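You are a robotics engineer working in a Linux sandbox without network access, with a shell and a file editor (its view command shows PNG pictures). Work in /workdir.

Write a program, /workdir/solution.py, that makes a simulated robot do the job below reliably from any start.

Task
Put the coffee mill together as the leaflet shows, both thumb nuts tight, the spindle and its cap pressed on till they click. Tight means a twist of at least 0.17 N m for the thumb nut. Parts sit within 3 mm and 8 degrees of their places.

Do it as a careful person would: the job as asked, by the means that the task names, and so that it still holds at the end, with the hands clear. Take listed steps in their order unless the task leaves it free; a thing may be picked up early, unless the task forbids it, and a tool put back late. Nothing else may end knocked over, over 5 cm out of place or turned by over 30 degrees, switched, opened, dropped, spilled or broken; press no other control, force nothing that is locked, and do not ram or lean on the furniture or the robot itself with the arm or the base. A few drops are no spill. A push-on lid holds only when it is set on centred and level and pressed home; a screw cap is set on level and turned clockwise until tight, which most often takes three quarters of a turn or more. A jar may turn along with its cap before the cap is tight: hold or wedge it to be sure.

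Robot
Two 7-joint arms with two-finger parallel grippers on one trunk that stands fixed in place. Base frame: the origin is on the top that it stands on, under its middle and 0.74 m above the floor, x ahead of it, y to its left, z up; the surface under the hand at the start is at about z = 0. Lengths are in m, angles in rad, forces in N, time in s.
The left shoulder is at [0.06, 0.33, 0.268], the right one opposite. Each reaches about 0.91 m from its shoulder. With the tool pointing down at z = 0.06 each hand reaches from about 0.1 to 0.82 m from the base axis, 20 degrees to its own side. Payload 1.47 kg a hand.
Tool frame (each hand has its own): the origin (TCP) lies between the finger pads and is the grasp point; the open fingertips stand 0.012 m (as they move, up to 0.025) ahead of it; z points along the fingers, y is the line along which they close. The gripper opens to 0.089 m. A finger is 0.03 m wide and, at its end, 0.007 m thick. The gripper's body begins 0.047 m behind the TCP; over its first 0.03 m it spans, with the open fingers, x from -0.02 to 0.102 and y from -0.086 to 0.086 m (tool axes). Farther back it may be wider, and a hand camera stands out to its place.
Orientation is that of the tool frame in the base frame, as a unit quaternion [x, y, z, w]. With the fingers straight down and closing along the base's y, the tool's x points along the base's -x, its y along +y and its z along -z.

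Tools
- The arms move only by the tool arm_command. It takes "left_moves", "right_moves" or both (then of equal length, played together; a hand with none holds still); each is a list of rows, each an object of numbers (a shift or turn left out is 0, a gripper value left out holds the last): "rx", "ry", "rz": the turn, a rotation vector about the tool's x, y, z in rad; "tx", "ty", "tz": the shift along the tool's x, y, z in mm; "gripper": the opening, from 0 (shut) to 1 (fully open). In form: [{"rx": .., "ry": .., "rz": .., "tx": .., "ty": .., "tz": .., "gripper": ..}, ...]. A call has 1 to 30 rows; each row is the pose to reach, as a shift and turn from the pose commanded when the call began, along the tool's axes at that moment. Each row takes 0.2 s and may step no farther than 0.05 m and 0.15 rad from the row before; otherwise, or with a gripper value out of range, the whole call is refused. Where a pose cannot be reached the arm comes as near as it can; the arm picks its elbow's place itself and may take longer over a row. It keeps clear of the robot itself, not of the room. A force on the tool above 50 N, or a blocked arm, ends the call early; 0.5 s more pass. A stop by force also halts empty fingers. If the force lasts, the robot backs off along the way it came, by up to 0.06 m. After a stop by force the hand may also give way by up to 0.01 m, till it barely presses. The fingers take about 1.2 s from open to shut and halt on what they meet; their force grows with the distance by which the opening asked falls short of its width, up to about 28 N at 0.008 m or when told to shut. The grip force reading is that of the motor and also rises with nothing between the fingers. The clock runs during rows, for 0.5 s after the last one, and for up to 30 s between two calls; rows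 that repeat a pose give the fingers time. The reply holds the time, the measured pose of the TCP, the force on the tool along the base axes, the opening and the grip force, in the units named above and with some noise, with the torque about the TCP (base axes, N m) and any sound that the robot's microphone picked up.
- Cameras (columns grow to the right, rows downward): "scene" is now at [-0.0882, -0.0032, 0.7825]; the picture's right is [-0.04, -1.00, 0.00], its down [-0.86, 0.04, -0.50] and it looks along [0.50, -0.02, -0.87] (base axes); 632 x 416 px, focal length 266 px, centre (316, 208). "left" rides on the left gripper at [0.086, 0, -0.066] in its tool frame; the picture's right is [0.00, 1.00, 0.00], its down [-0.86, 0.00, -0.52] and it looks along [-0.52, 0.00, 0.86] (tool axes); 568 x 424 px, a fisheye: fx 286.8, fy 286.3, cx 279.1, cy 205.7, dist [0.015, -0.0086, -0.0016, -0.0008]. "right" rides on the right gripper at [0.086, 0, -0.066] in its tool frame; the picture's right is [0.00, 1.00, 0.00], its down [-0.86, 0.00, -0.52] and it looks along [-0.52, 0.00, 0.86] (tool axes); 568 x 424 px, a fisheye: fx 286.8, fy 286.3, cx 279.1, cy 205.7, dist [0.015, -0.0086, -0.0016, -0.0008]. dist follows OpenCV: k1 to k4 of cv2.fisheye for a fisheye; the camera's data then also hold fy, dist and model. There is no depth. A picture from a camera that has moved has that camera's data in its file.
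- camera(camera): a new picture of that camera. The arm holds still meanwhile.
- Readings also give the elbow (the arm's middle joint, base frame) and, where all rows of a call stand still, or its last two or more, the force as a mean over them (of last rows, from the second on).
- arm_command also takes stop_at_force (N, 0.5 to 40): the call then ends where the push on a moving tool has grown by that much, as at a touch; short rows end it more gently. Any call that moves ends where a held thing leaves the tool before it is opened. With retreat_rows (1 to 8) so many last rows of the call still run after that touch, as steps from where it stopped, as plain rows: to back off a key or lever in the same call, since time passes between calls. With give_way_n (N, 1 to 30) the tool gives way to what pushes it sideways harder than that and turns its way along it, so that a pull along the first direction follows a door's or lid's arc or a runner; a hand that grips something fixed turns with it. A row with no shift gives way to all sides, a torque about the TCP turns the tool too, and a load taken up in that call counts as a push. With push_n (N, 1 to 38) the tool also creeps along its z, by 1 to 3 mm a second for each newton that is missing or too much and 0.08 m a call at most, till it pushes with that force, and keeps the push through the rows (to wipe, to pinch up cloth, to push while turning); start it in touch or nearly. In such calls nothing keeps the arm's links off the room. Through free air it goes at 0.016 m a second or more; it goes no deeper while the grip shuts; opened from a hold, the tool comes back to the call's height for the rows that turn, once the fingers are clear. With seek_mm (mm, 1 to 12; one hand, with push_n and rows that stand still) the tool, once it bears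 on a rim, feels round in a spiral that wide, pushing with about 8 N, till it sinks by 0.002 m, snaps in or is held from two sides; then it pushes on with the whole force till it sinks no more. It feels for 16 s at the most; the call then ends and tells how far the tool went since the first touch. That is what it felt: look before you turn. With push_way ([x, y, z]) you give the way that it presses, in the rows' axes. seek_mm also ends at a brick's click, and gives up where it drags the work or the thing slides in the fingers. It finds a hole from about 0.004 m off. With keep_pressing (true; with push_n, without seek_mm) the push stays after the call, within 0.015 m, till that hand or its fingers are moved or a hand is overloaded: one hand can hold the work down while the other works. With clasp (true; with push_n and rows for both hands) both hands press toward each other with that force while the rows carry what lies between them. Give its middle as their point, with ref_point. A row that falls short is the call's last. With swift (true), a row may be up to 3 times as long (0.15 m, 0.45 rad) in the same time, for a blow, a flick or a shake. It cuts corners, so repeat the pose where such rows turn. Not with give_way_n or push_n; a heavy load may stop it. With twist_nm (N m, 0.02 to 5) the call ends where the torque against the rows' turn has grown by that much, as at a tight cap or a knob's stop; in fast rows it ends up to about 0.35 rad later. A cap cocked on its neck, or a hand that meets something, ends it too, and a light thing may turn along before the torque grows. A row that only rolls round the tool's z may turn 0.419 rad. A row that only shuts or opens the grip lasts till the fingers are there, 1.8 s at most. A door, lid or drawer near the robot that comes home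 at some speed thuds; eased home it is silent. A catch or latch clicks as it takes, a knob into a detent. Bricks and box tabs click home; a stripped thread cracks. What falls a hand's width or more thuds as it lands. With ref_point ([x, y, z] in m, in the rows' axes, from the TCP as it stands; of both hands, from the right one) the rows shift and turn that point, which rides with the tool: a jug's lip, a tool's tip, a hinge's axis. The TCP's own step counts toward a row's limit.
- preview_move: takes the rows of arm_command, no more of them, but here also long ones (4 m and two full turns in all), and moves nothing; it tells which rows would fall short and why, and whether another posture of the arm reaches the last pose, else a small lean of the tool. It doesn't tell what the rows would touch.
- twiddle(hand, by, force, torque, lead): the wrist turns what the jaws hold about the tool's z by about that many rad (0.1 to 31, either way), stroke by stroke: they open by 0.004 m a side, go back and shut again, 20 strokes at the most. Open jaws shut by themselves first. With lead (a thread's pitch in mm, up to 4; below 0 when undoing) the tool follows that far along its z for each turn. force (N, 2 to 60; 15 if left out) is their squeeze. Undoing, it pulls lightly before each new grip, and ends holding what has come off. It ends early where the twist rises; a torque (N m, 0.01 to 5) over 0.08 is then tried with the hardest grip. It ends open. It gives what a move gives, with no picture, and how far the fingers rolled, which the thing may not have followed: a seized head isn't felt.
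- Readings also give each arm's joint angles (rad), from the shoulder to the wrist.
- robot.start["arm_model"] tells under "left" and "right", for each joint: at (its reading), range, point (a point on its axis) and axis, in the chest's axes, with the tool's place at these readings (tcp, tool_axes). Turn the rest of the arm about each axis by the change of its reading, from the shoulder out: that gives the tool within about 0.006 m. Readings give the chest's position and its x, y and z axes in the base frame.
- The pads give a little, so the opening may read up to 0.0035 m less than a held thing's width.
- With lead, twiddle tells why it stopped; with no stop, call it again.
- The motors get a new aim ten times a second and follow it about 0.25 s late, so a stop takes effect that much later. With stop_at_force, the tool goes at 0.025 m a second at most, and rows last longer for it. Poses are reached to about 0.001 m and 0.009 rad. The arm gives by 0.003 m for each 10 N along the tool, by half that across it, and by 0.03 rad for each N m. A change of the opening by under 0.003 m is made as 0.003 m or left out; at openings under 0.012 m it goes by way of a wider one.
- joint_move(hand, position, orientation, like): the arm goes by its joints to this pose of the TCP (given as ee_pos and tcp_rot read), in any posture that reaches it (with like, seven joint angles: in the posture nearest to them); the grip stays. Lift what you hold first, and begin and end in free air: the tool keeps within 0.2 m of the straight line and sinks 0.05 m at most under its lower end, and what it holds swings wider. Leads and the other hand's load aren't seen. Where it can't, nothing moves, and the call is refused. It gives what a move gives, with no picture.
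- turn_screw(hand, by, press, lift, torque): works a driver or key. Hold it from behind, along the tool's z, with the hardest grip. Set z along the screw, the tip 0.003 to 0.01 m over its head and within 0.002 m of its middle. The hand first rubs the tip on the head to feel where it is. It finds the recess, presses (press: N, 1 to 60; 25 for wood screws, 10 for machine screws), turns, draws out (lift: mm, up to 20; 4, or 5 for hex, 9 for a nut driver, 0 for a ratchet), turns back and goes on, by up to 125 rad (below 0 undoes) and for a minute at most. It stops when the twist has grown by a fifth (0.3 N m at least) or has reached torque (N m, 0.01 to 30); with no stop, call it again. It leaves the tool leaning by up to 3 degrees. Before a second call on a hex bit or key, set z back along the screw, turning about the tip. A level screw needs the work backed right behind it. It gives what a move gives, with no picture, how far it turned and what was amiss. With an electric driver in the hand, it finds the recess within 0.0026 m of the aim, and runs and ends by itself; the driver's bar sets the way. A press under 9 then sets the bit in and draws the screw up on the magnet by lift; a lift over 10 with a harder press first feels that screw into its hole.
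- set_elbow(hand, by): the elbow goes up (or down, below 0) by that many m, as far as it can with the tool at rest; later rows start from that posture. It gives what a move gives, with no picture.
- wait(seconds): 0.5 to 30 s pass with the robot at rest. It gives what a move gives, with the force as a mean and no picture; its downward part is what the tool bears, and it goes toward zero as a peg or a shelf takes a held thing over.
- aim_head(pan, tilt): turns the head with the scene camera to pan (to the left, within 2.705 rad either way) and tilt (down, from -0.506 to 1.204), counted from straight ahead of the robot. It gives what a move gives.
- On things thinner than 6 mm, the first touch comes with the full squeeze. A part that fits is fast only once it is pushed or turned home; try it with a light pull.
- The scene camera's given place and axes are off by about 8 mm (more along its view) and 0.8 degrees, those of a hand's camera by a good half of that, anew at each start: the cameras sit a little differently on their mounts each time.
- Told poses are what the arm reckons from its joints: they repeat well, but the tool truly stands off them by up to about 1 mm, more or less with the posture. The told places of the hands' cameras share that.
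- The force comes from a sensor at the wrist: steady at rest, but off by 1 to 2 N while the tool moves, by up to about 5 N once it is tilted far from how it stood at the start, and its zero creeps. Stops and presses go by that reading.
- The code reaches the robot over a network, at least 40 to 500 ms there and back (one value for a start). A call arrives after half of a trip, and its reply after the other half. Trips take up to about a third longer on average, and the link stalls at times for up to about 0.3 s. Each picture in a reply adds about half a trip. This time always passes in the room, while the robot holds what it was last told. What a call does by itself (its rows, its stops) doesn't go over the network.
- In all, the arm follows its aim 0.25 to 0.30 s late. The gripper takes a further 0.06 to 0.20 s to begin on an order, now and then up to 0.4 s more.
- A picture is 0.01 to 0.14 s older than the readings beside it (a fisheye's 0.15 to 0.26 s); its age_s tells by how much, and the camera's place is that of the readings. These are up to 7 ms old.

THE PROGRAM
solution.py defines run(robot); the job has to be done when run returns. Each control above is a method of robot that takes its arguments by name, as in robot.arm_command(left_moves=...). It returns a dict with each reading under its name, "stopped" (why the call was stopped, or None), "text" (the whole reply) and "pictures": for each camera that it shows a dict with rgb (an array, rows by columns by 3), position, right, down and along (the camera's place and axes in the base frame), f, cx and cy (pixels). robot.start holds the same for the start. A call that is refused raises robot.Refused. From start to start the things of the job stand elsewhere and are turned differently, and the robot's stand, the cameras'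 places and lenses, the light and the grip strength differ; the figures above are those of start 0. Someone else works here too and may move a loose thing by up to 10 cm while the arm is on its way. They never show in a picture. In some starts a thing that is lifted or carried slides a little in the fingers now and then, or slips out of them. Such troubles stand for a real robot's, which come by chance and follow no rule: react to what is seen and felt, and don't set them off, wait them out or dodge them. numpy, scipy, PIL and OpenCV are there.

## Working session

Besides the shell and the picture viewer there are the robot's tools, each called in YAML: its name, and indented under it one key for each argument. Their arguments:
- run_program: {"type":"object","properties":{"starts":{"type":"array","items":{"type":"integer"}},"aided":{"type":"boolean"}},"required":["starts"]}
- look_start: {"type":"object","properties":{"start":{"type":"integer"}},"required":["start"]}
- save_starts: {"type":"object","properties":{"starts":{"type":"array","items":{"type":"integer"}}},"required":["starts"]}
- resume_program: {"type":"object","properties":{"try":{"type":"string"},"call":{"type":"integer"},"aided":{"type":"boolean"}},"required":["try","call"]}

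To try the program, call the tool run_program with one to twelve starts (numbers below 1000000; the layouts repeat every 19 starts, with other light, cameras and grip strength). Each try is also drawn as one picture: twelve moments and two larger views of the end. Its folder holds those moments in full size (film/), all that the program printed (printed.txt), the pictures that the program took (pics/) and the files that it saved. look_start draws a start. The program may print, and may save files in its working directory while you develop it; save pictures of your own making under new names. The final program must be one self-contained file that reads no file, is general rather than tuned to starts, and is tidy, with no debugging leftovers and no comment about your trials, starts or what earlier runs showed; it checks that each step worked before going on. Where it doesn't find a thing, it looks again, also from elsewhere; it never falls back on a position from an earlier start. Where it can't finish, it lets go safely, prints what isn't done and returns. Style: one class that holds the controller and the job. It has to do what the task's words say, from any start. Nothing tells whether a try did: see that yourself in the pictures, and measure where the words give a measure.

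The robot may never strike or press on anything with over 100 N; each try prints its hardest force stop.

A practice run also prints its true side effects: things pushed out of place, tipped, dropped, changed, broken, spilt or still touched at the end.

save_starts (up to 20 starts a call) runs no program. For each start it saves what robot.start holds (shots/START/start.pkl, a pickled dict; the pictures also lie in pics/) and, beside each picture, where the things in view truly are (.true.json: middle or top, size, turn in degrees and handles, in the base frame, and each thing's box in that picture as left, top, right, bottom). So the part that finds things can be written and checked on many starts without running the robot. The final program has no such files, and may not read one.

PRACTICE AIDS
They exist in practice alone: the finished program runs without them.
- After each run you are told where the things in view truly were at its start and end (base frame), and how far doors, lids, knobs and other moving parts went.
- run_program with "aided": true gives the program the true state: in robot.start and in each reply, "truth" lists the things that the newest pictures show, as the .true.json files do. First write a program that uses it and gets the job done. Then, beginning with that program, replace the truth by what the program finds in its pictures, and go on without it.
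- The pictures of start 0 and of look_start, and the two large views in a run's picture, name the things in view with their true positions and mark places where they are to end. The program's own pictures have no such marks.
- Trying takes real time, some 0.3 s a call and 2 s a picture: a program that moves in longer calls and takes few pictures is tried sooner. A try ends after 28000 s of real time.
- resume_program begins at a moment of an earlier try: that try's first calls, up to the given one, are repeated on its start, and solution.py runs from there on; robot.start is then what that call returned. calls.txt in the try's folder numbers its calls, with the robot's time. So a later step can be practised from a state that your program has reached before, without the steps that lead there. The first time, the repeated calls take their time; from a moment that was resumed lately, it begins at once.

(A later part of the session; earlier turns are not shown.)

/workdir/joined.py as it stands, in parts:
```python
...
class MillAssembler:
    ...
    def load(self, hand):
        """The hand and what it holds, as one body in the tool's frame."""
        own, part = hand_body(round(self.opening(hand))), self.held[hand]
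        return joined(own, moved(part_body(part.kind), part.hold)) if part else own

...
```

```bash
cd /workdir; cat src/a_head.py src/k_handle.py; cat t_82.py t_82b.py; cat runs/033_start82/printed.txt
```

```text
import itertools
import re
from collections import Counter
from contextlib import suppress
from functools import lru_cache
from types import SimpleNamespace as Record

import cv2
import numpy as np
from scipy import ndimage, optimize, spatial
from scipy.spatial.transform import Rotation

EX, EY, EZ = np.eye(3)
DEG = np.pi / 180


# ---------------------------------------------------------------- rigid motions

def pose(at=(0, 0, 0), axes=None):
    T = np.eye(4)
    T[:3, 3] = at
    if axes is not None:
        T[:3, :3] = axes
    return T


def turn(vector):
    return Rotation.from_rotvec(np.asarray(vector, float)).as_matrix()


def turn_of(R):
    return Rotation.from_matrix(R[:3, :3]).as_rotvec()


def spin(vector):
    return pose(axes=turn(vector))


def shifted(T, by):
    return pose(by) @ T


def nudged(T, step):
    """T shifted by step[:3] and turned by step[3:], both along its own axes."""
    return T @ pose(step[:3], turn(step[3:]))


def inverse(T):
    return pose(-T[:3, :3].T @ T[:3, 3], T[:3, :3].T)


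def step_between(A, B):
    D = inverse(A) @ B
    return np.r_[D[:3, 3], turn_of(D)]


def apply(T, points):
    return np.asarray(points, float) @ T[:3, :3].T + T[:3, 3]


def length(v):
    return np.sqrt(np.sum(np.square(v), -1))


def unit(v):
    v = np.asarray(v, float)
    return v / (length(v)[..., None] + 1e-12)


def level_way(heading):
    return np.array([np.cos(heading), np.sin(heading), 0.0])


def heading_of(v):
    return np.arctan2(v[1], v[0])


def angle_between(a, b):
    return np.arccos(np.clip(unit(a) @ unit(b), -1, 1))


def swing(a, b):
    """The least turn that takes direction a to direction b."""
    axis = np.cross(a, b)
    if length(axis) < 1e-9:
        axis = np.cross(a, EX if abs(unit(a)[0]) < 0.9 else EY)
    return turn(unit(axis) * angle_between(a, b))


def upright(T, height=0.0):
    """The level pose at this height that is most like T."""
    return pose((T[0, 3], T[1, 3], height), turn(EZ * heading_of(T[:3, 0])))


def tool_axes(heading, lean=0.0):
    """Fingers down, the camera's side toward heading; lean tips the wrist toward that side."""
    x = level_way(heading)
    return np.c_[x, np.cross(-EZ, x), -EZ] @ turn(-lean * EY)


    # ------------------------------------------------------------ planning a grip

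    def site(self, hand, kind, T, way_in, spare, turns=None, without=()):
        """A place where a hand is to close on a part or let it go.

        way_in lists the shifts through which the hand comes, spare the openings beyond the waist
        that it may have, and turns the changes of the part's pose that do as well.
        """
        return Record(hand=hand, pose=T, way_in=way_in, spare=spare, turns=turns or turnings(kind), reach={},
                      obstacles=self.obstacles(hand, without))

    def upright_site(self, hand, kind, T, rise, spare=(9, 5), **options):
        way_in = [h * EZ for h in np.linspace(rise, 0, int(rise / 14) + 2)]
        return self.site(hand, kind, T, way_in, spare, **options)

    def place_site(self, hand, name, without=()):
        step = STEPS[name]
        if name != "drawer":
            return self.upright_site(hand, step.kind, self.seat(name), step.way + HOVER, without=without)
        way_in = [self.case[:3, :3] @ (0, HALF_OUT - out, up)
                  for out, up in ((ALL_OUT, 60), (ALL_OUT, 30), (ALL_OUT, 0), (68, 0), (HALF_OUT, 0))]
        return self.site(hand, name, self.drawer_at(HALF_OUT), way_in, (9,), without=without)

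    def rest_site(self, hand, part, spot, tilt):
        """A site just over a spot, for the part at this tilt and turned any way."""
        thing, poses = SHAPES[part.kind], []
        for side, axis in itertools.product({tilt, -tilt}, [EY, EX] if tilt and not thing.round else [EY]):
            T = spin(axis * side * DEG) @ pose(-thing.middle)
            T[2, 3] += 3 - apply(T, thing.hull)[:, 2].min()
            poses += [pose(spot, turn(EZ * a * DEG)) @ T for a in range(0, 360, 15)]
        return self.upright_site(hand, part.kind, poses[0], 45, (12, 7), without=[part],
                                 turns=[inverse(poses[0]) @ T for T in poses])

    def seat(self, name):
        """The pose in which a part is to sit."""
        return self.case @ (self.built["crank"].pose @ GRIP_SEAT if name == "grip" else STEPS[name].pose)

    def drawer_at(self, out, up=0.0, aside=0.0):
        return self.case @ shifted(STEPS["drawer"].pose, (aside, -out, up))

    def stance(self, site, grip):
        """The best way to stand at a site with this grip, or None."""
        def reached(T):
            poses = [shifted(T, by) for by in (site.way_in[0] + 70 * EZ, site.way_in[0], 0 * EZ)]
            return T[2, 2] < (0.1 if T[2, 3] > 70 else -0.5) and self.posture(site.hand, poses, site.obstacles)

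        goals = [site.pose @ turned @ grip.pose for turned in site.turns]
        if (grip.side, grip.lean) not in site.reach:
            plans = map(reached, goals)
            site.reach[grip.side, grip.lean] = sorted((plan.cost, k) for k, plan in enumerate(plans) if plan)
        best = None
        for awkward, k in site.reach[grip.side, grip.lean]:
            if best and best.cost < awkward + 0.12:
                break
            poses = [shifted(goals[k], by) for by in site.way_in]
            for extra in site.spare:
                opening = round(grip.width + extra)
                load = hand_body(opening)
                if clearance(load, poses[-1:], site.obstacles, 1) < 0.4:
                    continue
                gap = clearance(load, poses, site.obstacles[1:], 8)
                cost = awkward + 0.8 / (max(gap, 0) + 0.6) + 0.04 * (site.spare[0] - extra)
                if (gap >= 0.4 and (best is None or cost < best.cost) and reached(goals[k])
                        and any(way_out(load, poses[0], h, site.obstacles) is not None for h in (220, 300))):
                    best = Record(cost=cost, turn=site.turns[k], opening=opening, goal=goals[k], first=poses[0])
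                if gap > 3:
                    break
        return best

    def plan(self, part, target, choices=None, without=()):
        """The hand and grip with which a part is best taken from where it lies to a site, or None."""
        best = None
        for rank, hand in enumerate(sorted(HANDS, key=lambda h: length(shoulder(h) - part.pose[:3, 3]))):
            source = self.upright_site(hand, part.kind, part.pose, 55, (14, 9, 6), without=without)
            site = target(hand)
            for grip in choices or grips(part.kind):
                cost = grip.cost + 0.4 * rank
                if best and best.cost < cost + 0.3:
                    break
                pick = self.stance(source, grip)
                place = pick and self.stance(site, grip)
                if place and (best is None or cost + pick.cost + place.cost < best.cost):
                    best = Record(cost=cost + pick.cost + place.cost, hand=hand, grip=grip, pick=pick,
                                  end=site.pose @ place.turn, spot=None)
        return best

    def ground(self, points):
        """The height of the table or board under points."""
        over = [np.all(np.abs(apply(inverse(T), points)[..., :2]) < BOARD.half[:2], -1) for T in self.boards]
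        return 2 * BOARD.half[2] * np.any([np.zeros(np.shape(points)[:-1], bool), *over], 0)

    def drawer_path(self):
        """The drawer at places along its way into the case."""
        return [self.drawer_at(out, 0.5) for out in np.linspace(ALL_OUT, 0, 6)]

    def free_spots(self, part):
        """Flat, free places within easy reach where a part could be set down, the best ones first."""
        things, thing = self.things(), SHAPES[part.kind]
        if "drawer" not in self.built:
            things += [moved(part_body("drawer"), T) for T in self.drawer_path()]
        spots = apply(self.table, grid((320, 520), 20))
        gaps = spatial.cKDTree(np.concatenate([t.points[:, :2] for t in things])).query(spots[:, :2])[0]
        gaps -= length(thing.hull - thing.middle).max()
        reach = np.min([length(spots - shoulder(hand) * [1, 1, 0]) for hand in HANDS], 0)
        tall = [s for t in (*self.room, *self.fixtures[:1], *FRAME) for s in t.solids]
        cramped = np.maximum(0, 160 + depth_in_any(tall, spots + 200 * EZ))
        cost = (length(spots - part.pose[:3, 3]) / 250 + np.abs(reach - 300) / 100 + 40 / np.clip(gaps, 1, 60)
                + np.maximum(0, 190 - length(spots - self.case[:3, 3])) / 50 + cramped / 30)
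        x, y, _ = apply(inverse(self.leaflet), spots).T
        cost[(gaps < 8) | (spots[:, 0] < 120) | (x > -50) & (np.abs(y) < 280)] = np.inf
        spots[:, 2] = self.ground(spots)
        for _ in range(6):
            spot = spots[np.argmin(cost)]
            if np.isfinite(cost.min()):
                yield spot
            cost[length(spots - spot) < 90] = np.inf

    def drags(self, part):
        """Shifts by which a part could slide into the open, the best ones first; it is not to roll."""
        things, own = self.things([part]), part_body(part.kind)
        rims = np.concatenate([t.points for t in things])
        rims = spatial.cKDTree(rims[rims[:, 2] > apply(part.pose, own.points)[:, 2].min() + 3, :2])
        solids = [s for t in (*things, *self.room[1:]) for s in t.solids]
        raised, found = shifted(part.pose, 2 * EZ), []
        least = min(clearance(own, [raised], things, 1), 0) - 1
        for heading, distance in itertools.product(range(0, 360, 10), (25, 50, 75, 100)):
            way = level_way(heading * DEG)
            if clearance(own, line(raised, shifted(raised, distance * way), 8), things, 1) > least:
                end = middle_of(part) + distance * way
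                room = min(rims.query(end[:2])[0] / 35, 1) + min(-depth_in_any(solids, end + 65 * EZ) / 100, 1)
                rolling, upsetting = abs(np.cross(part.pose[:3, 2], way)[2]), part.pose[:3, 2] @ way
                found.append((distance / 400 + 0.5 * rolling + 0.1 * upsetting - room, distance * way))
        return [shift for _, shift in sorted(found, key=lambda item: item[0])]

    def plan_aside(self, part, name=None, without=()):
        """A plan to set a part down on a free spot, as near to upright as can be.

        With the name of its step, the spot is one from which it is easily taken on to its seat.
        """
        up, plans = part.pose[2, 2], []
        for tilt in rest_tilts(part.kind, up < -0.5):
            for spot in self.free_spots(part) if up < 0.5 or not tilt else ():
                plan = self.plan(part, lambda hand: self.rest_site(hand, part, spot, tilt),
                                 grips(part.kind, up < -0.5), without)
                if plan:
                    there = Record(kind=part.kind, pose=upright(plan.end, spot[2]))
                    onward = name and tilt < 45 and self.plan(there, lambda hand: self.place_site(hand, name, [part]))
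                    plan.spot, plan.onward = spot, onward.cost if onward else 20
                    if not name or tilt > 45 or plan.onward < 2:
                        return plan
                    plans.append(plan)
            if plans:
                return min(plans, key=lambda plan: plan.cost + plan.onward)
        return None

    def moves(self, name, part):
        """What could be moved next, the best first: the part to its seat, or it or another out of the way."""
        def straight(*without):
            return self.plan(part, lambda hand: self.place_site(hand, name, [part, *without]), without=without)

        others = [p for p in self.loose if p is not part]
        near = [p for p in others if length(middle_of(p) - middle_of(part)) < 100]
        if name == "drawer":
            gaps = [clearance(part_body(name), self.drawer_path(), [moved(part_body(p.kind), p.pose)], 60)
                    for p in others]
            yield from ((p, self.plan_aside(p), None) for p, gap in zip(others, gaps) if gap < 5)
            near += [p for p, gap in zip(others, gaps) if gap < 60]
        direct = straight()
        aside = (not direct or direct.cost > 4.5) and self.plan_aside(part, name)
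        if direct and not (aside and aside.onward < direct.cost - 1.5):
            yield part, direct, name
        elif not direct:
            yield from ((p, self.plan_aside(p), None) for p in near if straight(p))
        yield part, aside, None
        if straight(*near) or self.plan_aside(part, without=near):
            yield from ((p, self.plan_aside(p), None) for p in sorted(near, key=lambda p: p.kind in self.set_aside))
from tidy import *
m,V=replay('033_start82')
print([show(p) for p in m.loose]); print(m.missing())
print([v.n for v in V])
at=np.array([437,477,12.])
seen=m.views_of(at,V,4); print([(v.n,project(v,at).round()) for v in seen])
print('cands',[c.round() for c in m.candidates('ring',V,4)])
print(show(m.match('ring',at,V,(0,))))
ims=[]
for v in V:
    p=project(v,at)
    if in_picture(v,p,30):
        x,y=p.round().astype(int); c=v.rgb[max(y-45,0):y+45,max(x-45,0):x+45]; c=cv2.resize(np.uint8(c),(270,270)); cv2.putText(c,str(v.n),(5,20),0,.7,(255,255,0),2); ims.append(c[...,::-1])
cv2.imwrite('v/b.png',np.hstack(ims))
pickle.dump(({k:v for k,v in vars(m).items() if k not in('robot',)},V),open('m82.pkl','wb'))
from tidy import *
st,V=pickle.load(open('m82.pkl','rb')); m=MillAssembler(Fake({})); vars(m).update(st)
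m.loose=[p for p in m.loose if p.kind not in('ring','cone','spindle','drawer')]
at=np.array([437,477,12.])
W=later(m,'033_start82',189,192,196,199,202,207,210,213,217)
X=later(m,'033_start82',221,224,228,231,234,238,241,245,248,251)
ims=[]
for name,vs in (('survey',V),('main',W),('all',W+X)):
    print(name,[c.round() for c in m.candidates('ring',vs,6)], show(m.match('ring',at,vs,(0,))))
    o=np.maximum(m.table_map(vs,'steel'),m.table_map(vs,'dark')); ims.append(np.uint8(255*o))
cv2.imwrite('v/b.png',cv2.resize(np.hstack(ims),None,fx=2.5,fy=2.5))
print(m.wood)
Trouble at 458 s, with the ring: the ring was not found.
Trouble at 590 s, with the ring: the ring was not found.
Trouble at 722 s, with the ring: the ring was not found.
Trouble at 957 s, with the ring: the ring was not found.
Trouble at 1099 s, with the ring: the ring was not found.
Trouble at 1241 s, with the ring: the ring was not found.
Trouble at 1381 s, with the ring: the ring was not found.
Trouble at 1524 s, with the ring: the ring was not found.
Trouble at 1664 s, with the ring: the ring was not found.
Trouble at 1803 s, with the ring: the ring was not found.
Trouble at 1944 s, with the ring: the ring was not found.
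Trouble at 2086 s, with the ring: the ring was not found.
Trouble at 2230 s, with the ring: the ring was not found.
Trouble at 2369 s, with the ring: the ring was not found.
Trouble at 2510 s, with the ring: the ring was not found.
Trouble at 2650 s, with the ring: the ring was not found.
Not done: ring, spring, washer, hopper, bridge, first nut, second nut, collar, crank, cap, grip.
```

```bash
cd /workdir; ls runs | tail -5; head -c 2500 runs/034_start82/log.txt; echo; python t_82.py 2>&1 | tail -12; cat src/g_motion.py | sed -n 1,140p
```

```text
033_start80
033_start81
033_start82
034_start75
034_start82
1 t=1.3 arm_command left {'rows': 3, 'last': {'tx': 95.51, 'ty': 26.18}} p [301.4, 263.9, 310.8] F [0.3, 0.2, -0.1] M [-0.02, 0.05, 0.0] o 88.9 g 0.0 
2 t=3.2 arm_command right {'rows': 6, 'last': {'tx': 143.85, 'ty': -128.67, 'tz': -0.26}} p [245.2, -163.4, 311.6] F [0.0, 0.2, 0.1] M [-0.03, 0.02, 0.01] o 88.9 g 0.0 
3 t=5.5 joint_move left {} p [310.4, 325.0, 299.8] F [0.0, -0.2, -0.1] M [0.04, 0.0, 0.0] o 88.9 g 0.0 
4 t=7.5 joint_move right {} p [310.4, -325.4, 300.0] F [-0.6, 0.4, 0.4] M [-0.05, -0.1, 0.01] o 88.9 g 0.0 
7 camera scene shot 0
8 t=15.0 joint_move left {} p [310.2, 324.8, 460.1] F [-0.1, -0.3, -0.1] M [0.04, 0.0, -0.01] o 88.9 g 0.0 
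9 t=17.7 joint_move right {} p [291.4, 40.0, 223.4] F [0.6, 0.1, 1.1] M [-0.02, 0.1, 0.02] o 88.9 g 0.0 
11 camera right shot 1
12 t=23.4 joint_move right {} p [183.9, -24.9, 186.0] F [0.9, 0.3, 1.8] M [-0.06, 0.23, 0.02] o 88.9 g 0.0 
14 camera right shot 2
15 t=26.1 arm_command right {'rows': 1, 'last': {'tx': -13.85, 'ty': -0.08, 'tz': -31.05}} p [183.6, -25.2, 219.9] F [0.9, 0.0, 2.1] M [-0.05, 0.24, 0.02] o 88.9 g 0.0 
16 t=28.4 joint_move right {} p [228.0, 1.5, 219.4] F [-0.1, 0.1, 0.5] M [-0.02, -0.02, 0.0] o 88.9 g 0.0 
17 t=29.3 arm_command right {'rows': 1, 'last': {'tx': -2.8, 'ty': -0.5, 'tz': 27.19}} p [226.9, 1.3, 192.8] F [0.1, 0.1, 0.6] M [-0.04, 0.03, 0.02] o 88.9 g 0.0 
19 camera right shot 3
20 t=33.6 joint_move right {} p [392.9, 37.5, 186.3] F [-0.7, 1.2, -1.7] M [-0.17, 0.01, 0.07] o 88.9 g 0.1 
22 camera right shot 4
23 t=38.3 joint_move right {} p [184.9, -31.8, 229.4] F [0.1, -0.2, 0.5] M [0.01, 0.0, 0.0] o 88.9 g 0.1 
25 camera right shot 5
26 t=44.2 joint_move right {} p [94.6, -164.2, 222.7] F [-0.2, 1.3, 0.1] M [-0.19, -0.01, -0.04] o 88.9 g 0.0 
28 camera right shot 6
29 t=52.4 joint_move right {} p [394.6, -198.1, 222.7] F [-0.3, 0.4, -0.4] M [-0.05, -0.03, 0.02] o 88.9 g 0.1 
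31 camera right shot 7
32 t=60.7 joint_move right {} p [475.2, -384.1, 222.5] F [-0.9, 1.1, -1.3] M [-0.2, -0.07, 0.07] o 88.9 g 0.0 
34 camera right shot 8
35 t=66.4 joint_move right {} p [343.5, -399.8, 213.2] F [-0.1, 0.0, 0.3] M [0.01, 0.01, 0.0] o 88.9 g 0.1 
37 camera right shot 9
  room table [ 4.68 -7.86  0.08] [325.54  45.27]
  room leaflet [-5.43  4.38 -1.21] [527.78  90.8 ]
38 t=71.2 joint_move right {} p [310.0, -325.0, 460.2] F [-0.1, 0.1, 0.2] M [-0.01, -0.02, 0.0] o 88.9 g 0.1 
39 t=73.9 joint_move left {} p [291.2, 8.8, 223.1] F [0.5, -0.1, 0.1] M [0.0, 0.07, -0.02] o 88.9 g 0.1 
41 came
  room table [6.18 2.41 0.11] [326.59  55.72]
  room leaflet [-6.32  0.98 -0.52] [528.51  87.84]
  opening -0.07 6.3 12.05
  opening -0.37 6.1 12.19
  known [('drawer', 0.81, 6), ('nut', 0.76, 52)] missing ['grip']
['spindle [460.0, 216.0, 63.0] s=0.63 tilt=0 sure', 'washer [310.0, 301.0, 18.0] s=1.07 tilt=0 sure', 'bridge [461.0, -149.0, 19.0] s=1.15 tilt=0 sure', 'collar [189.0, -99.0, 9.0] s=1.09 tilt=0 sure', 'nut [406.0, 109.0, 7.0] s=1.05 tilt=0 sure', 'ring [437.0, 477.0, 12.0] s=0.95 tilt=0 sure', 'cone [212.0, 263.0, 12.0] s=0.93 tilt=0 sure', 'crank [242.0, -212.0, 12.0] s=0.92 tilt=0 sure', 'hopper [189.0, 457.0, 25.0] s=0.91 tilt=0 sure', 'cap [377.0, -156.0, 16.0] s=0.82 tilt=0 sure', 'drawer [228.0, 185.0, 23.0] s=0.81 tilt=6', 'spring [363.0, 293.0, 19.0] s=0.78 tilt=0 sure', 'nut [483.0, -325.0, 12.0] s=0.76 tilt=52']
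['grip']
[13, 17, 20, 24, 28, 32, 36, 40, 44, 49, 53, 59, 65, 69, 74, 78, 82, 86]
[(86, array([199.,  62.])), (82, array([324., 118.])), (78, array([455., 296.]))]
cands [array([127., 412.,  14.]), array([-61., 232.,  14.]), array([334., -76.,  14.]), array([679., 331.,  14.])]
ring [437.0, 477.0, 12.0] s=0.95 tilt=0 sure
class Trouble(Exception):
    """A step did not go as it should."""


class NoWay(Trouble):
    """The arm cannot get there."""


class MillAssembler:
    """Drives the robot and puts the coffee mill together."""

    def __init__(self, robot):
        self.robot = robot
        self.now = robot.start
        self.mount = dict.fromkeys(HANDS, MOUNT)
        self.wood = {}
        self.chance = np.random.default_rng(0)
        self.room = FLOOR
        self.fixtures = []
        self.boards = []
        self.stands = []
        self.unseen = slabs([((-100, 900), (-900, 900), (0, 150))])
        self.barred = []
        self.case = None
        self.case_in_doubt = False
        self.place_in_doubt = None
        self.loose = []
        self.last_seen = {}
        self.doubts = []
        self.vain_searches = Counter()
        self.set_aside = set()
        self.built = {}
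        self.held = dict.fromkeys(HANDS)
        self.busy = HANDS[0]
        self.snapped = False
        self.clicked = set()

    # ------------------------------------------------------------ readings and plain moves

    def surprise(self, what, place):
        """A trouble which may mean that things near a place no longer lie as they did."""
        self.place_in_doubt = place * [1, 1, 0]
        return Trouble(what)

    def call(self, control, **arguments):
        """Uses a control, and heeds what was heard and whether a held part is still there."""
        try:
            reply = getattr(self.robot, control)(**arguments)
        except self.robot.Refused as refusal:
            raise NoWay(str(refusal)) from None
        if "left_ee_pos" not in reply:
            return reply
        self.now, heard = reply, str(reply.get("heard"))
        if "snap" in heard or "click" in heard:
            self.snapped = True
            self.clicked.update(self.to_do()[:1])
        if "pop" in heard:
            self.snapped = False
            for name in {"spindle", "cap"} & set(self.built):
                self.built[name].home = False
        for hand, part in self.held.items():
            if part and (self.opening(hand) < part.grip.width - 5 or "left the tool" in str(reply["stopped"])):
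                self.held[hand] = None
                self.last_seen[part.kind] = self.tool(hand) @ part.hold
                self.set_fingers(hand, part.grip.width + 4)
                raise self.surprise("the " + part.kind + " slipped out of the fingers", self.tool(hand)[:3, 3])
        return reply

    def tool(self, hand):
        return pose(1000 * np.array(self.now[hand + "_ee_pos"]),
                    Rotation.from_quat(self.now[hand + "_tcp_rot"]).as_matrix())

    def joints(self, hand):
        return np.array(self.now[hand + "_joint angles"])

    def opening(self, hand):
        return 1000 * self.now[hand + "_opening"]

    def force(self, hand):
        return np.array(self.now[hand + "_ft_force"])

    def is_at(self, hand, goal, within=3.0):
        step = step_between(self.tool(hand), goal)
        return length(step[:3]) < within and length(step[3:]) < 0.03

    def follow(self, hand, poses, **options):
        """Moves through poses, one to a row where they are near enough; tells whether it got to the last."""
        way = [self.tool(hand)]
        for T in poses:
            step = step_between(way[-1], T)
            count = int(max(length(step[:3]) / 40, length(step[3:]) / 0.12)) + 1
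            way += [nudged(way[-1], step * (k + 1) / count) for k in range(count)]
        for first in range(1, len(way), 30):
            stretch = way[first:first + 30]
            rows = [dict(zip(("tx", "ty", "tz", "rx", "ry", "rz"), step_between(self.tool(hand), T).tolist()))
                    for T in stretch]
            reply = self.call("arm_command", **{hand + "_moves": rows}, **options)
            if "out of reach" in reply["text"] and not self.is_at(hand, stretch[-1], 1.8):
                self.barred.append((hand, stretch[-1]))
            if reply["stopped"] or not self.is_at(hand, stretch[-1], 5):
                return False
        return True

    def glide(self, hand, goal, pace=35.0, **options):
        """Moves straight to goal by pace millimetres a row."""
        return self.follow(hand, line(self.tool(hand), goal, pace)[1:], **options)

    def lift(self, hand, by, pace=20.0, **options):
        return self.glide(hand, shifted(self.tool(hand), by * EZ), pace, **options)

    def set_fingers(self, hand, opening):
        self.call("arm_command", **{hand + "_moves": [{"gripper": float(np.clip(opening / WIDEST, 0, 1))}]})

    # ------------------------------------------------------------ ways through the room

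    def mill(self, without=()):
        """The case and the parts on it, as obstacles."""
        if self.case is None:
            return []
        return [moved(part_body("case"), self.case)] + [
            moved(part_body(part.kind), self.case @ part.pose)
            for name, part in self.built.items() if name not in without]

    def may_be_seated(self, name):
        """Whether the part for a step has gone missing right over its seat."""
        kind = STEPS[name].kind
        return (kind in self.last_seen and kind in self.missing()
                and length((self.last_seen[kind] - self.seat(name))[:2, 3]) < 30)

    def loose_bodies(self, without=()):
        return [moved(part_body(p.kind), p.pose) for p in self.loose if not any(p is w for w in without)]

    def things(self, without=()):
        """All that stands on the table."""
        return [*self.fixtures, *FRAME, *self.mill(), *self.loose_bodies(without)]

    def obstacles(self, hand, without=(), parked=True):
        """What a hand has to keep off, with the other arm at its rest or else where it now is."""
        other = other_hand(hand)
        tools, balls, radii = arm_frames(other, rest_joints(other) if parked else self.joints(other))
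```

```bash
cd /workdir; grep -n -v "^[0-9]* t=\|camera" runs/034_start82/log.txt | head -40; cat runs/034_start82/printed.txt | head -30; sed -n 140,340p src/g_motion.py
```

```text
27:  room table [ 4.68 -7.86  0.08] [325.54  45.27]
28:  room leaflet [-5.43  4.38 -1.21] [527.78  90.8 ]
51:  room table [-0.45 -0.7  -0.  ] [325.09  44.57]
52:  room leaflet [-0.68 -1.1   0.68] [527.09  89.7 ]
53:  opening -0.06 6.3 11.92
54:  opening -0.41 6.1 12.05
55:  admit 0.78 [('collar', [189.0, -99.0, 9.0], 1.08), ('nut', [405.0, 108.0, 7.0], 1.04), ('hopper', [188.0, 456.0, 25.0], 0.95), ('ring', [436.0, 476.0, 12.0], 0.95), ('crank', [242.0, -212.0, 12.0], 0.91), ('cone', [211.0, 262.0, 12.0], 0.89), ('cap', [376.0, -156.0, 16.0], 0.82), ('drawer', [228.0, 184.0, 23.0], 0.81), ('spring', [363.0, 292.0, 19.0], 0.73), ('grip', [438.0, 470.0, 18.0], 0.65), ('cone', [186.0, -97.0, 12.0], 0.59), ('cone', [446.0, 475.0, 12.0], 0.58), ('collar', [440.0, 475.0, 9.0], 0.53), ('spring', [211.0, 260.0, 11.0], 0.52), ('cap', [486.0, -328.0, 9.0], 0.5)]
56:  loose [('spindle', [460.0, 215.0, 63.0], 0.63, True), ('washer', [310.0, 300.0, 18.0], 1.08, True), ('bridge', [460.0, -150.0, 19.0], 1.15, True), ('collar', [189.0, -99.0, 9.0], 1.08, True), ('nut', [405.0, 108.0, 7.0], 1.04, True), ('hopper', [188.0, 456.0, 25.0], 0.95, True), ('ring', [436.0, 476.0, 12.0], 0.95, True), ('crank', [242.0, -212.0, 12.0], 0.91, True), ('cone', [211.0, 262.0, 12.0], 0.89, True), ('cap', [376.0, -156.0, 16.0], 0.82, True), ('drawer', [228.0, 184.0, 23.0], 0.81, False)]
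57:  admit 0.5 [('collar', [189.0, -99.0, 9.0], 1.08), ('nut', [405.0, 108.0, 7.0], 1.04), ('hopper', [188.0, 456.0, 25.0], 0.95), ('ring', [436.0, 476.0, 12.0], 0.95), ('crank', [242.0, -212.0, 12.0], 0.91), ('cone', [211.0, 262.0, 12.0], 0.89), ('cap', [376.0, -156.0, 16.0], 0.82), ('drawer', [228.0, 184.0, 23.0], 0.81), ('nut', [482.0, -326.0, 11.0], 0.75), ('spring', [363.0, 292.0, 19.0], 0.73), ('spring', [363.0, 292.0, 19.0], 0.73), ('grip', [438.0, 470.0, 18.0], 0.65), ('cone', [186.0, -97.0, 12.0], 0.59), ('spring', [364.0, 296.0, 20.0], 0.58), ('cone', [446.0, 475.0, 12.0], 0.58), ('collar', [440.0, 475.0, 9.0], 0.53), ('spring', [211.0, 260.0, 11.0], 0.52), ('cap', [486.0, -328.0, 9.0], 0.5)]
58:  loose [('spindle', [460.0, 215.0, 63.0], 0.63, True), ('washer', [310.0, 300.0, 18.0], 1.08, True), ('bridge', [460.0, -150.0, 19.0], 1.15, True), ('collar', [189.0, -99.0, 9.0], 1.08, True), ('nut', [405.0, 108.0, 7.0], 1.04, True), ('hopper', [188.0, 456.0, 25.0], 0.95, True), ('ring', [436.0, 476.0, 12.0], 0.95, True), ('crank', [242.0, -212.0, 12.0], 0.91, True), ('cone', [211.0, 262.0, 12.0], 0.89, True), ('cap', [376.0, -156.0, 16.0], 0.82, True), ('drawer', [228.0, 184.0, 23.0], 0.81, False), ('nut', [482.0, -326.0, 11.0], 0.75, False), ('spring', [363.0, 292.0, 19.0], 0.73, True)]
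59:  known [('drawer', 0.81, 6), ('nut', 0.75, 51)] missing ['grip']
60:--- checkpoint drawer after call 68 t 128.1
stopped todo ['drawer'] cpu 34 troubles 0 pokes 0 pops 0 thuds 0
        tools, balls, radii = arm_frames(other, rest_joints(other) if parked else self.joints(other))
        balls = [*zip(balls[0], radii + 25), *((apply(tools[0], at), 75) for at in ((0, 0, -45), (50, 0, -95)))]
        arm = body([tube((-r, r), r, "robot", frame=pose(at)) for at, r in balls], 60)
        seated = [moved(part_body(STEPS[name].kind), self.seat(name))
                  for name in self.to_do()[:1] if self.may_be_seated(name)]
        return [*self.room, *self.unseen, *self.fixtures, *KEEP_OFF[hand], *self.mill(), *seated, arm,
                *self.loose_bodies(without)]

    def arm_is_clear(self, hand, joints, obstacles):
        """Which rows of joint angles keep the arm off the obstacles and off its own foot."""
        _, balls, radii = arm_frames(hand, joints)
        own = KEEP_OFF[hand][0]
        clear = np.all(depth_in_any(own.solids, balls[:, 4:]) < -radii[4:], 1)
        low, high = balls.min((0, 1)) - 90, balls.max((0, 1)) + 90
        for o in obstacles:
            if o is not own and np.all(o.low < high) and np.all(o.high > low):
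                clear &= np.all(depth_in_any(o.solids, balls) < -radii - 8, 1)
        return clear

    def is_barred(self, hand, T):
        """Whether the hand has lately failed to get to a pose like this."""
        return any(h == hand and length(step_between(B, T) / np.repeat([60, 0.4], 3)) < 1 for h, B in self.barred)

    def posture(self, hand, poses, obstacles):
        """The best joint angles at the first pose from which the arm can go on through the others.

        Gives them with their awkwardness, or None.
        """
        later = cost = None
        for T in poses[::-1]:
            q = [] if self.is_barred(hand, T) else postures(hand, T)
            q = q[self.arm_is_clear(hand, q, obstacles)] if len(q) else q
            if not len(q):
                return None
            tight = np.maximum(0, 0.45 - np.minimum(q - JOINT_LOW, JOINT_HIGH - q))
            own = 0.5 * q[:, 2] ** 2 + 0.25 * q[:, 4] ** 2 + 12 * (tight ** 2).sum(1) + 1.5 * (q[:, 5] < 0)
            own = own / len(poses)
            if later is not None:
                change = length(q[:, None] - later)
                own += np.min(np.where(change < 1.3, 0.3 * change ** 2 + cost, np.inf), 1)
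            later, cost = q, own
        best = np.argmin(cost + 0.02 * length(later - self.joints(hand)))
        return Record(joints=later[best], cost=cost[best]) if np.isfinite(cost[best]) else None

    def load(self, hand):
        """The hand and what it holds, as one body in the tool's frame."""
        own, part = hand_body(round(self.opening(hand))), self.held[hand]
        return joined(own, moved(part_body(part.kind), part.hold)) if part else own

    def swing_is_clear(self, hand, start, end, obstacles, gap=15):
        """Whether a swing of the joints keeps clear, and keeps near the straight way as joint_move demands."""
        way = np.linspace(start, end, int(np.abs(end - start).max() / 0.08) + 3)
        tools = arm_frames(hand, way)[0]
        places = tools[:, :3, 3]
        stray = length(places[:, None] - np.linspace(places[0], places[-1], 20)).min(1).max()
        return (stray < 190 and places[:, 2].min() > places[[0, -1], 2].min() - 45
                and self.arm_is_clear(hand, way[1:], obstacles).all()
                and clearance(self.load(hand), tools, obstacles, gap) >= gap)

    def swing_to(self, hand, goal, joints):
        """Moves by the joints, and tells whether the robot would. An arm that meets something goes back."""
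        def stopped(T, like):
            return self.call("joint_move", hand=hand, position=(T[:3, 3] / 1000).tolist(), like=like.tolist(),
                             orientation=Rotation.from_matrix(T[:3, :3]).as_quat().tolist())["stopped"]

        before = self.tool(hand), self.joints(hand)
        try:
            if not stopped(goal, joints):
                return True
        except NoWay:
            return False
        self.barred.append((hand, goal))
        stopped(*before)
        raise Trouble("the arm met something on its way")

    def route(self, hand, start, end, obstacles, tries):
        """Joint angles to swing through from start to end: straight, or by a waypoint drawn by chance."""
        if not tries:
            return [end] if self.swing_is_clear(hand, start, end, obstacles) else None
        for spread in np.linspace(0.3, 1.5, tries):
            middle = start + self.chance.uniform(0.15, 0.85) * (end - start)
            T = arm_frames(hand, middle)[0][0]
            by = spread * self.chance.normal(size=4)
            at = np.minimum(T[:3, 3] + [80 * by[0] + 30, 70 * by[1], 60 * abs(by[2])], [900, 900, 520])
            via = postures(hand, pose(at, turn(0.7 * by[3] * EZ) @ T[:3, :3]))
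            via = via[self.arm_is_clear(hand, via, obstacles)] if len(via) else via
            if len(via):
                via = via[np.argmin(length(via - middle))]
                if (self.swing_is_clear(hand, via, end, obstacles)
                        and self.swing_is_clear(hand, start, via, obstacles)):
                    return [via, end]
        return None

    def travel(self, hand, goal, then=()):
        """Takes the hand over everything to goal, in a posture that also suits the poses after it."""
        self.park(other_hand(hand))
        self.busy = hand
        if not (self.cross(hand, goal, then) or self.cross(hand, rest_pose(hand)) and self.cross(hand, goal, then)):
            self.barred.append((hand, goal))
            raise NoWay("no way for the arm")

    def cross(self, hand, goal, then=()):
        """Rises no more than it must, swings across and comes down."""
        obstacles, load = self.obstacles(hand, parked=False), self.load(hand)
        for tries, height in itertools.product((0, 14), (0, 100, 140, 180, 220, 260, 300, 350)):
            here, joints = self.tool(hand), self.joints(hand)
            end = way_out(load, goal, height, obstacles)
            start = None if end is None else way_out(load, here, height, obstacles)
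            plan = start is not None and self.posture(hand, [*line(end, goal, 80)[:-1], goal, *then], obstacles)
            if not plan:
                continue
            risen = joints[None] if self.is_at(hand, start) else np.r_[postures(hand, start), [joints + 1]]
            stops = self.route(hand, risen[np.argmin(length(risen - joints))], plan.joints, obstacles, tries)
            if not stops:
                continue
            if not self.is_at(hand, start):
                self.glide(hand, start)
                if not self.swing_is_clear(hand, self.joints(hand), stops[0], obstacles, 8):
                    continue
            if (all(self.swing_to(hand, arm_frames(hand, via)[0][0], via) for via in stops[:-1])
                    and self.swing_to(hand, end, plan.joints)):
                return self.is_at(hand, goal) or self.glide(hand, goal)
        return False

    def park(self, hand, height=460):
        rest = rest_pose(hand, height)
        if self.is_at(hand, rest, 10) or self.cross(hand, rest):
            return
        self.rise(hand)
        self.draw_in(hand)
        if not (self.cross(hand, rest) or self.swing_to(hand, rest, rest_joints(hand))):
            raise NoWay("no way for the arm to its rest")

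    def rise(self, hand):
        """Takes a hand straight up over the mill's height, as far as nothing is above it."""
        height = self.tool(hand)[2, 3]
        if height < 230:
            self.lift(hand, 230 - height, stop_at_force=15)

    def draw_in(self, hand):
        """Brings the hand straight toward its shoulder, away from whatever it stands near, and points it down."""
        T = self.tool(hand)
        out = (T[:3, 3] - shoulder(hand)) * [1, 1, 0]
        T[:3, 3] = shoulder(hand) * [1, 1, 0] + 250 * unit(out) + max(T[2, 3], 300) * EZ
        if self.glide(hand, T) and T[2, 2] > -0.95:
            self.glide(hand, pose(T[:3, 3], swing(T[:3, 2], -EZ) @ T[:3, :3]))

    # ------------------------------------------------------------ taking pictures

    def look(self, hand):
        self.call("wait", seconds=0.5)
        view = make_view(self.call("camera", camera=hand)["pictures"][hand], hand)
        view.tool, view.wood = self.tool(hand), self.wood.get(hand)
        view.camera = view.tool @ self.mount[hand]
        view.blinds = placed(gripper(round(self.opening(hand))), view.tool)
        del view.blinds[1:5]
        return view

    def vantage(self, hand, target, distance, heading, slant, apart=(), subject=()):
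        """A tool pose from which the camera sees target, as near as may be to the wished direction.

        heading is the side of the target on which the camera stands and slant its angle from
        straight above; apart lists directions that have been looked from already.
        """
        obstacles, load = self.obstacles(hand), self.load(hand)
        screens = [s for thing in self.things(subject) for s in thing.solids if depth_in(s, target) < -12]
        options = []
        for turned, tipped, far in itertools.product(np.arange(-180, 180, 20) * DEG,
                                                     np.array([0, -15, 15, -30]) * DEG, (1, 1.2, 1.5, 2)):
            way = np.sin(slant + tipped) * level_way(heading + turned) + np.cos(slant + tipped) * EZ
            alike = sum(max(0, 0.7 - angle_between(way, other)) for other in apart)
            cost = 0.5 * abs(turned) + 2 * abs(tipped) + 3 * (far - 1) + 8 * alike
            options.append((cost, way * distance * far, tool_axes(heading + turned, slant + tipped - 31 * DEG)))
        best = None
        for cost, offset, axes in sorted(options, key=lambda o: o[0]):
            if best and cost > best[0]:
                break
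            T = pose(target + offset - axes @ MOUNT[:3, 3], axes)
            if clearance(load, [T, shifted(T, 40 * EZ), shifted(T, 90 * EZ)], obstacles, 17) < 17:
                continue
            plan = self.posture(hand, [T], obstacles)
            if plan and not hidden(screens, target[None], target + offset)[0]:
                if best is None or cost + plan.cost < best[0]:
                    best = cost + plan.cost, T

    def look_at(self, hand, target, distance, heading, slant=31 * DEG, earlier=(), subject=()):
        """A view of a point, in a list that is empty if the hand gets to no place to look from."""
        target = np.asarray(target, float)
        apart = [view.camera[:3, 3] - target for view in earlier]
        for _ in range(3):
            T = self.vantage(hand, target, distance, heading, slant, apart, subject)
            if T is None:
                break
            with suppress(NoWay):
                self.travel(hand, T)
                return [self.look(hand)]
        return []
```

```bash
cd /workdir; sed -n 85,200p runs/033_start82/calls.txt | cut -c1-150 | grep -n "camera\|twiddle" | head -40; python - <<'E'
import json,glob,numpy as np
F=sorted(glob.glob('runs/033_start82/pics/*.json'),key=lambda f:int(f.split('/')[-1].split('_')[0]))
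for f in F[:60]:
    d=json.load(open(f)); p=np.array(d['position']); a=np.array(d['along']); t=p-a*p[2]/a[2]
    print(f.split('/')[-1], (p*1000).round(), (t*1000).round())
E
```

```text
4:88 204.2 s camera
10:94 212.5 s camera
30:114 258.2 s camera
35:119 264.6 s camera
39:123 270.2 s camera
46:130 282.8 s camera
52:136 303.1 s camera
57:141 309.3 s camera
62:146 316.1 s camera
74:158 339.6 s camera
77:161 343.8 s camera
80:164 351.7 s camera
83:167 360.1 s camera
86:170 365.8 s camera
90:174 375.0 s camera
93:177 383.0 s camera
96:180 391.3 s camera
99:183 397.0 s camera
103:187 407.1 s camera
106:190 413.4 s camera
109:193 417.8 s camera
112:196 421.9 s camera
115:199 429.2 s camera
000_left.json [310. 238. 376.] [538. 239.   0.]
000_scene.json [-90.   8. 782.] [346.  59.   0.]
000_right.json [304. -34. 378.] [533. -33.   0.]
008_scene.json [-91.  -0. 780.] [325.  -0.   0.]
013_right.json [333. 101. 304.] [274.   6.   0.]
017_right.json [ 75.  76. 212.] [370.   4.   0.]
020_right.json [207.  77. 267.] [243. -43.   0.]
024_right.json [500.  50. 212.] [201.  16.   0.]
028_right.json [ 214. -118.  289.] [155.  77.   0.]
032_right.json [ 142. -203.  312.] [  89. -158.    0.]
036_right.json [ 338. -177.  314.] [ 401. -200.    0.]
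040_right.json [ 430. -423.  313.] [ 481. -378.    0.]
044_right.json [ 426. -400.  285.] [ 281. -399.    0.]
049_left.json [333. -48. 304.] [270.  41.   0.]
053_left.json [ 88. -73. 211.] [359.  62.   0.]
059_left.json [237.  80. 266.] [230. -45.   0.]
065_left.json [496.  48. 211.] [196.  14.   0.]
069_left.json [ 209. -120.  289.] [152.  76.   0.]
074_left.json [140. 203. 312.] [ 89. 161.   0.]
078_left.json [337. 178. 312.] [400. 201.   0.]
082_left.json [428. 423. 312.] [481. 380.   0.]
086_left.json [425. 400. 284.] [280. 401.   0.]
090_left.json [220.  29. 245.] [229. 200.   0.]
093_left.json [380. 213. 244.] [211. 182.   0.]
097_left.json [208. 275. 276.] [228. 175.   0.]
105_right.json [292. 166. 170.] [214. 189.   0.]
110_right.json [291. 167. 114.] [238. 182.   0.]
117_right.json [245.  18. 161.] [144.   7.   0.]
141_left.json [534. 258. 217.] [421. 192.   0.]
146_left.json [534. 258. 162.] [450. 209.   0.]
150_left.json [336.  91. 244.] [246. -24.   0.]
158_left.json [337.  90. 280.] [233. -39.   0.]
165_left.json [312. 205. 115.] [163. 291.   0.]
170_left.json [312. 204.  60.] [234. 249.   0.]
176_left.json [399.  35. 249.] [30. -4.  0.]
189_left.json [399.  36. 239.] [48. -7.  0.]
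192_left.json [152. 183. 312.] [ 90. 161.   0.]
196_left.json [337. 177. 312.] [402. 201.   0.]
199_left.json [428. 423. 312.] [481. 379.   0.]
202_left.json [425. 400. 285.] [280. 400.   0.]
207_right.json [ 153. -182.  313.] [  90. -159.    0.]
210_right.json [ 338. -177.  313.] [ 401. -200.    0.]
213_right.json [ 429. -423.  313.] [ 482. -379.    0.]
217_right.json [ 426. -400.  285.] [ 280. -399.    0.]
221_left.json [243. 480. 262.] [ 60. 480.   0.]
224_left.json [497. 433. 276.] [620. 331.   0.]
228_left.json [110.  52. 262.] [-30. 170.   0.]
231_left.json [300. 244. 262.] [300.  60.   0.]
234_left.json [330. 385. 289.] [330. 520.   0.]
238_right.json [ 233. -543.  262.] [  61. -480.    0.]
241_right.json [ 498. -226.  277.] [ 621. -331.    0.]
245_right.json [112. -52. 262.] [ -30. -171.    0.]
248_right.json [ 301. -169.  301.] [301. -59.   0.]
251_right.json [ 331. -385.  290.] [ 331. -521.    0.]
257_left.json [152. 183. 312.] [ 89. 160.   0.]
260_left.json [337. 177. 312.] [401. 201.   0.]
263_left.json [428. 423. 312.] [479. 381.  -0.]
266_left.json [425. 400. 284.] [279. 401.   0.]
271_right.json [ 153. -182.  314.] [  90. -160.    0.]
274_right.json [ 338. -177.  313.] [ 401. -201.    0.]
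```

```bash
cd /workdir; cat src/h_find.py; cat devrun.py | head -40
```

```text
    # ------------------------------------------------------------ the room and the case

    def overview(self):
        """A picture of the whole table from the head, with both hands out of the way."""
        for hand in HANDS:
            self.park(hand, 300)
        self.call("aim_head", pan=0.0, tilt=1.08)
        self.call("wait", seconds=0.5)
        view = make_view(self.call("camera", camera="scene")["pictures"]["scene"], "scene")
        view.camera = view.told
        return view

    def find_room(self, view):
        """Finds the table and the leaflet roughly, in the head's picture."""
        found = []
        for kind, ahead, turns_by in (("table", 300, (-2, 0, 2)), ("leaflet", 480, range(-9, 10, 3))):
            poses = [pose((ahead, 0, 0), turn(EZ * a * DEG)) for a in turns_by]
            rough = best_match([view], SHAPES[kind], poses, grid((160, 260), 7), 1.5)
            found.append(fit([view], SHAPES[kind], rough, sliding(10, 0.05), (4, 2)).pose)
        self.place_room(*found, margin=50)

    def refine_room(self, views):
        found = []
        for kind, T in (("table", self.table), ("leaflet", self.leaflet)):
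            seen = sorted(views, key=lambda v: -len(traces(v, SHAPES[kind], T).points) / length(
                apply(T, SHAPES[kind].hull) - v.camera[:3, 3]).min())[:8]
            poses = [T @ spin(EZ * a * DEG) for a in (-1.5, 0, 1.5)]
            rough = best_match(seen, SHAPES[kind], poses, grid(60, 3), 1.5)
            found.append(fit(seen, SHAPES[kind], rough, sliding(4, 0.02), (4, 2)).pose)
            print("  room", kind, step_between(T, found[-1])[[0, 1, 5]] * [1, 1, 57], found[-1][:2, 3])
        self.place_room(*found, margin=12)

    def place_room(self, table, leaflet, margin):
        """Sets up the walls, which stand along the table's far and left edges, and the leaflet."""
        self.table, self.leaflet = table, leaflet
        self.room = FLOOR + [moved(slab, pose(table[:3, 3])) for slab in slabs(SURROUNDINGS, margin)]
        sheet = block((-3, 60), (-214, 214), (-30, 306), "paper")
        prop = block((60, 195), (-214, 214), (0, 110), "paper")
        self.fixtures[:1] = [moved(body([*placed([sheet], spin(EY * 29.3 * DEG)), prop], 12), leaflet)]

    def spot_case(self, view):
        """The case's rough pose, from the greenest patch that has not already been looked at in vain."""
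        shifts = grid((330, 480), 5) + [350, 0, 0]
        green = likeness(view, "green", project(view, (shifts + 45 * EZ).reshape(193, -1, 3)))
        green = cv2.blur(green, (23, 23)).ravel()
        green[apply(inverse(self.leaflet), shifts)[:, 0] > -40] *= 0.5
        for _, tried in self.doubts:
            green[length(shifts - tried) < 100] *= 0.6
        at = shifts[np.argmax(green)]
        poses = [pose(at, turn(EZ * a * DEG)) for a in range(0, 180, 5)]
        return best_match([view], SHAPES["case"], poses, grid(30, 3), 0)

    def case_in(self, view, near, reach):
        """The case's pose in one hand's view, near a pose or its quarter turn."""
        poses = [near @ spin(EZ * (a + b) * DEG) for a in (0, 90) for b in range(-9, 10, 3)]
        rough = best_match([view], SHAPES["case"], poses, grid(reach, 3), 1.5)
        return fit([view], SHAPES["case"], rough, [6, 6, 6, 0.02, 0.02, 0.05], (4, 3, 2))

    def calibrate(self, hand, views):
        """Finds how the hand's camera truly sits, from views of the case from several sides."""
        corners = SHAPES["case"].points[::25]
        seen = [(view, self.case_in(view, self.case, 24)) for view in views]
        marks = []
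        for view, found in seen:
            T = found.pose if found.pose[:3, 0] @ self.case[:3, 0] > 0 else found.pose @ spin(EZ * np.pi)
            marks.append(project(view, apply(T, corners)))

        def unpack(x):
            return nudged(self.case, np.r_[x[:2], 0, 0, 0, x[2]]), nudged(np.eye(4), x[3:])

        def misses(x):
            T, error = unpack(x)
            pixels = [project(recamera(view, error), apply(T, corners)) for view in views]
            return np.r_[np.ravel(np.array(pixels) - marks) / 3, x[3:] / LENS_SLACK]

        T, error = unpack(optimize.least_squares(misses, np.zeros(9), loss="soft_l1").x)
        found = fit([recamera(view, error) for view in views], SHAPES["case"], T, sliding(3, 0.02), (3, 2, 2),
                    lens=LENS_SLACK)
        self.mount[hand] = self.mount[hand] @ error @ found.error @ ROUNDING
        self.case = found.pose
        for view in views:
            view.camera = view.tool @ self.mount[hand]
        return found.support

    def study_case(self, hand):
        """Looks at the case from five sides and sets the hand's camera right by it."""
        middle = self.case[:3, 3] + 60 * EZ
        views = self.look_at(hand, middle, 260, heading_of(middle - shoulder(hand)), 20 * DEG)
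        if not views:
            raise Trouble("no place to look at the case from")
        self.case = upright(self.case_in(views[0], self.case, 30).pose)
        for side, slant, distance, aside in ((90, 55, 220, 0), (10, 25, 190, 60), (-90, 55, 220, 0),
                                             (190, 35, 280, -110)):
            side = heading_of(self.case[:3, 0]) + side * DEG
            target = middle + aside * level_way(side + np.pi / 2) - 0.4 * abs(aside) * level_way(side)
            views += self.look_at(hand, target, distance, side, slant * DEG)
        if self.calibrate(hand, views) < 0.25:
            self.doubts.append(("case", self.case[:3, 3]))
            raise Trouble("the case was not seen well")
        return views

    def find_opening(self, views):
        """Turns the case's frame so that its -y is the side where the wall is darker in the middle."""
        def wall(xs):
            return np.array(list(itertools.product(xs, [-52], (16, 22, 28, 34))))

        patches = wall((-20, -10, 0, 10, 20)), wall((-45, -37, 37, 45))
        shades = []
        for T in (self.case, self.case @ spin(EZ * np.pi)):
            total, weight = -0.2, 1.0
            for view in views:
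                middle, flanks = (apply(T, p) for p in patches)
                eye, points = view.camera[:3, 3], np.r_[middle, flanks]
                seen = in_picture(view, project(view, points)) & ~hidden(self.screens(view), points, eye)
                if seen.mean() > 0.7 and length(eye - T[:3, 3]) < 450:
                    tone = tints(sample(view.rgb, project(view, points)[None]))[0, :, 0]
                    inner = np.arange(len(points)) < len(middle)
                    share = 6 * (unit(eye - middle.mean(0)) @ -T[:3, 1]) ** 2
                    total += share * (np.median(tone[seen & inner]) - np.median(tone[seen & ~inner]))
                    weight += share
            edges = sum(agreement(v, SHAPES["case"], T, np.zeros((1, 3)))[0] for v in views)
            print("  opening", round(total / weight, 2), round(weight, 1), round(edges, 2))
            shades.append(total / weight - 2 * edges)
        if shades[1] < shades[0]:
            self.case = self.case @ spin(EZ * np.pi)
from lib import *
import traceback
class Rec:
    """wraps a robot: logs calls, keeps pictures with the readings"""
    def __init__(s,robot): s._r=robot; s.start=robot.start; s.Refused=robot.Refused; s.last=robot.start; s.shots=[]; s.n=0; s.truth={}; s.log=open('log.txt','w'); s.tag=''; s._t(robot.start)
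    def _t(s,r):
        if r.get('truth'): s.latest=r['truth']
    def __getattr__(s,name):
        def f(**k):
            try: r=getattr(s._r,name)(**k)
            except s.Refused as e:
                print('REFUSED',name,str(e)[:200],file=s.log,flush=True); raise
            s.n+=1; s._t(r)
            if 'left_ee_pos' in r: s.last=r
            h=k.get('hand') or k.get('camera') or ('left' if 'left_moves' in k else 'right' if 'right_moves' in k else None)
            if name=='camera':
                p=dict(r['pictures'][k['camera']]); p.update(hand=k['camera'],now={a:b for a,b in s.last.items() if a not in('pictures','text','truth')},truth=r.get('truth'),n=s.n,tag=s.tag)
                p['png']=cv2.imencode('.png',p.pop('rgb'))[1]
                s.shots.append(p); print(s.n,'camera',h,'shot',len(s.shots)-1,file=s.log,flush=True)
                m=s.__dict__.get('m')
                if m is not None and h!='scene':
                    import copy
                    p['ctx']=copy.deepcopy(dict(held={a:b and Record(**{**vars(b),'view':None}) for a,b in m.held.items()},case=m.case,built=m.built,mount=m.mount,wood=m.wood))
                    if m.held[h] and r.get('truth'):
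                        k=m.held[h].kind; T=m.tool(h); want=apply(m.held[h].hold,SHAPES[k].middle)
                        for t in r['truth']:
                            c=apply(inverse(T),1000*np.array(t['centre']))
                            if NAMES.get(t['name'])==k and length(c-want)<40: print('    TRUE hold',k,c-want,'tilt',t['tilt'],round(angle_between((T@m.held[h].hold)[:3,2],EZ)/DEG,1),'SLID' if length((c-want)[[0,2]])>2.5 else '',file=s.log,flush=True)
            elif name!='wait' and h:
                ex=[l for l in r['text'].split('\n') if not l.startswith(('left_','right_','chest','head','time_s','right joints','left joints'))]
                opt={a:b for a,b in k.items() if not a.endswith('_moves') and a not in('hand','position','orientation','like')}
                if h+'_moves' in k: opt['rows']=len(k[h+'_moves']); opt['last']={a:round(b,2) for a,b in k[h+'_moves'][-1].items() if abs(b)>.005 or a=='gripper'}
                if 'left_ee_pos' in r: print(s.n,f"t={r['time_s']}",name,h,opt,'p',np.round(np.array(r[h+'_ee_pos'])*1000,1).tolist(),'F',r[h+'_ft_force'],'M',r[h+'_moment'],'o',round(r[h+'_opening']*1000,1),'g',r[h+'_gripper_force'],' '.join(ex)[:400],file=s.log,flush=True)
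                else: print(s.n,name,h,r['text'][:300],file=s.log,flush=True)
            return r
        return f
    def save(s):
        pickle.dump(s.shots,open('shots.pkl','wb'))
def load_shots(path):
    S=pickle.load(open(path+'/shots.pkl','rb'))
```

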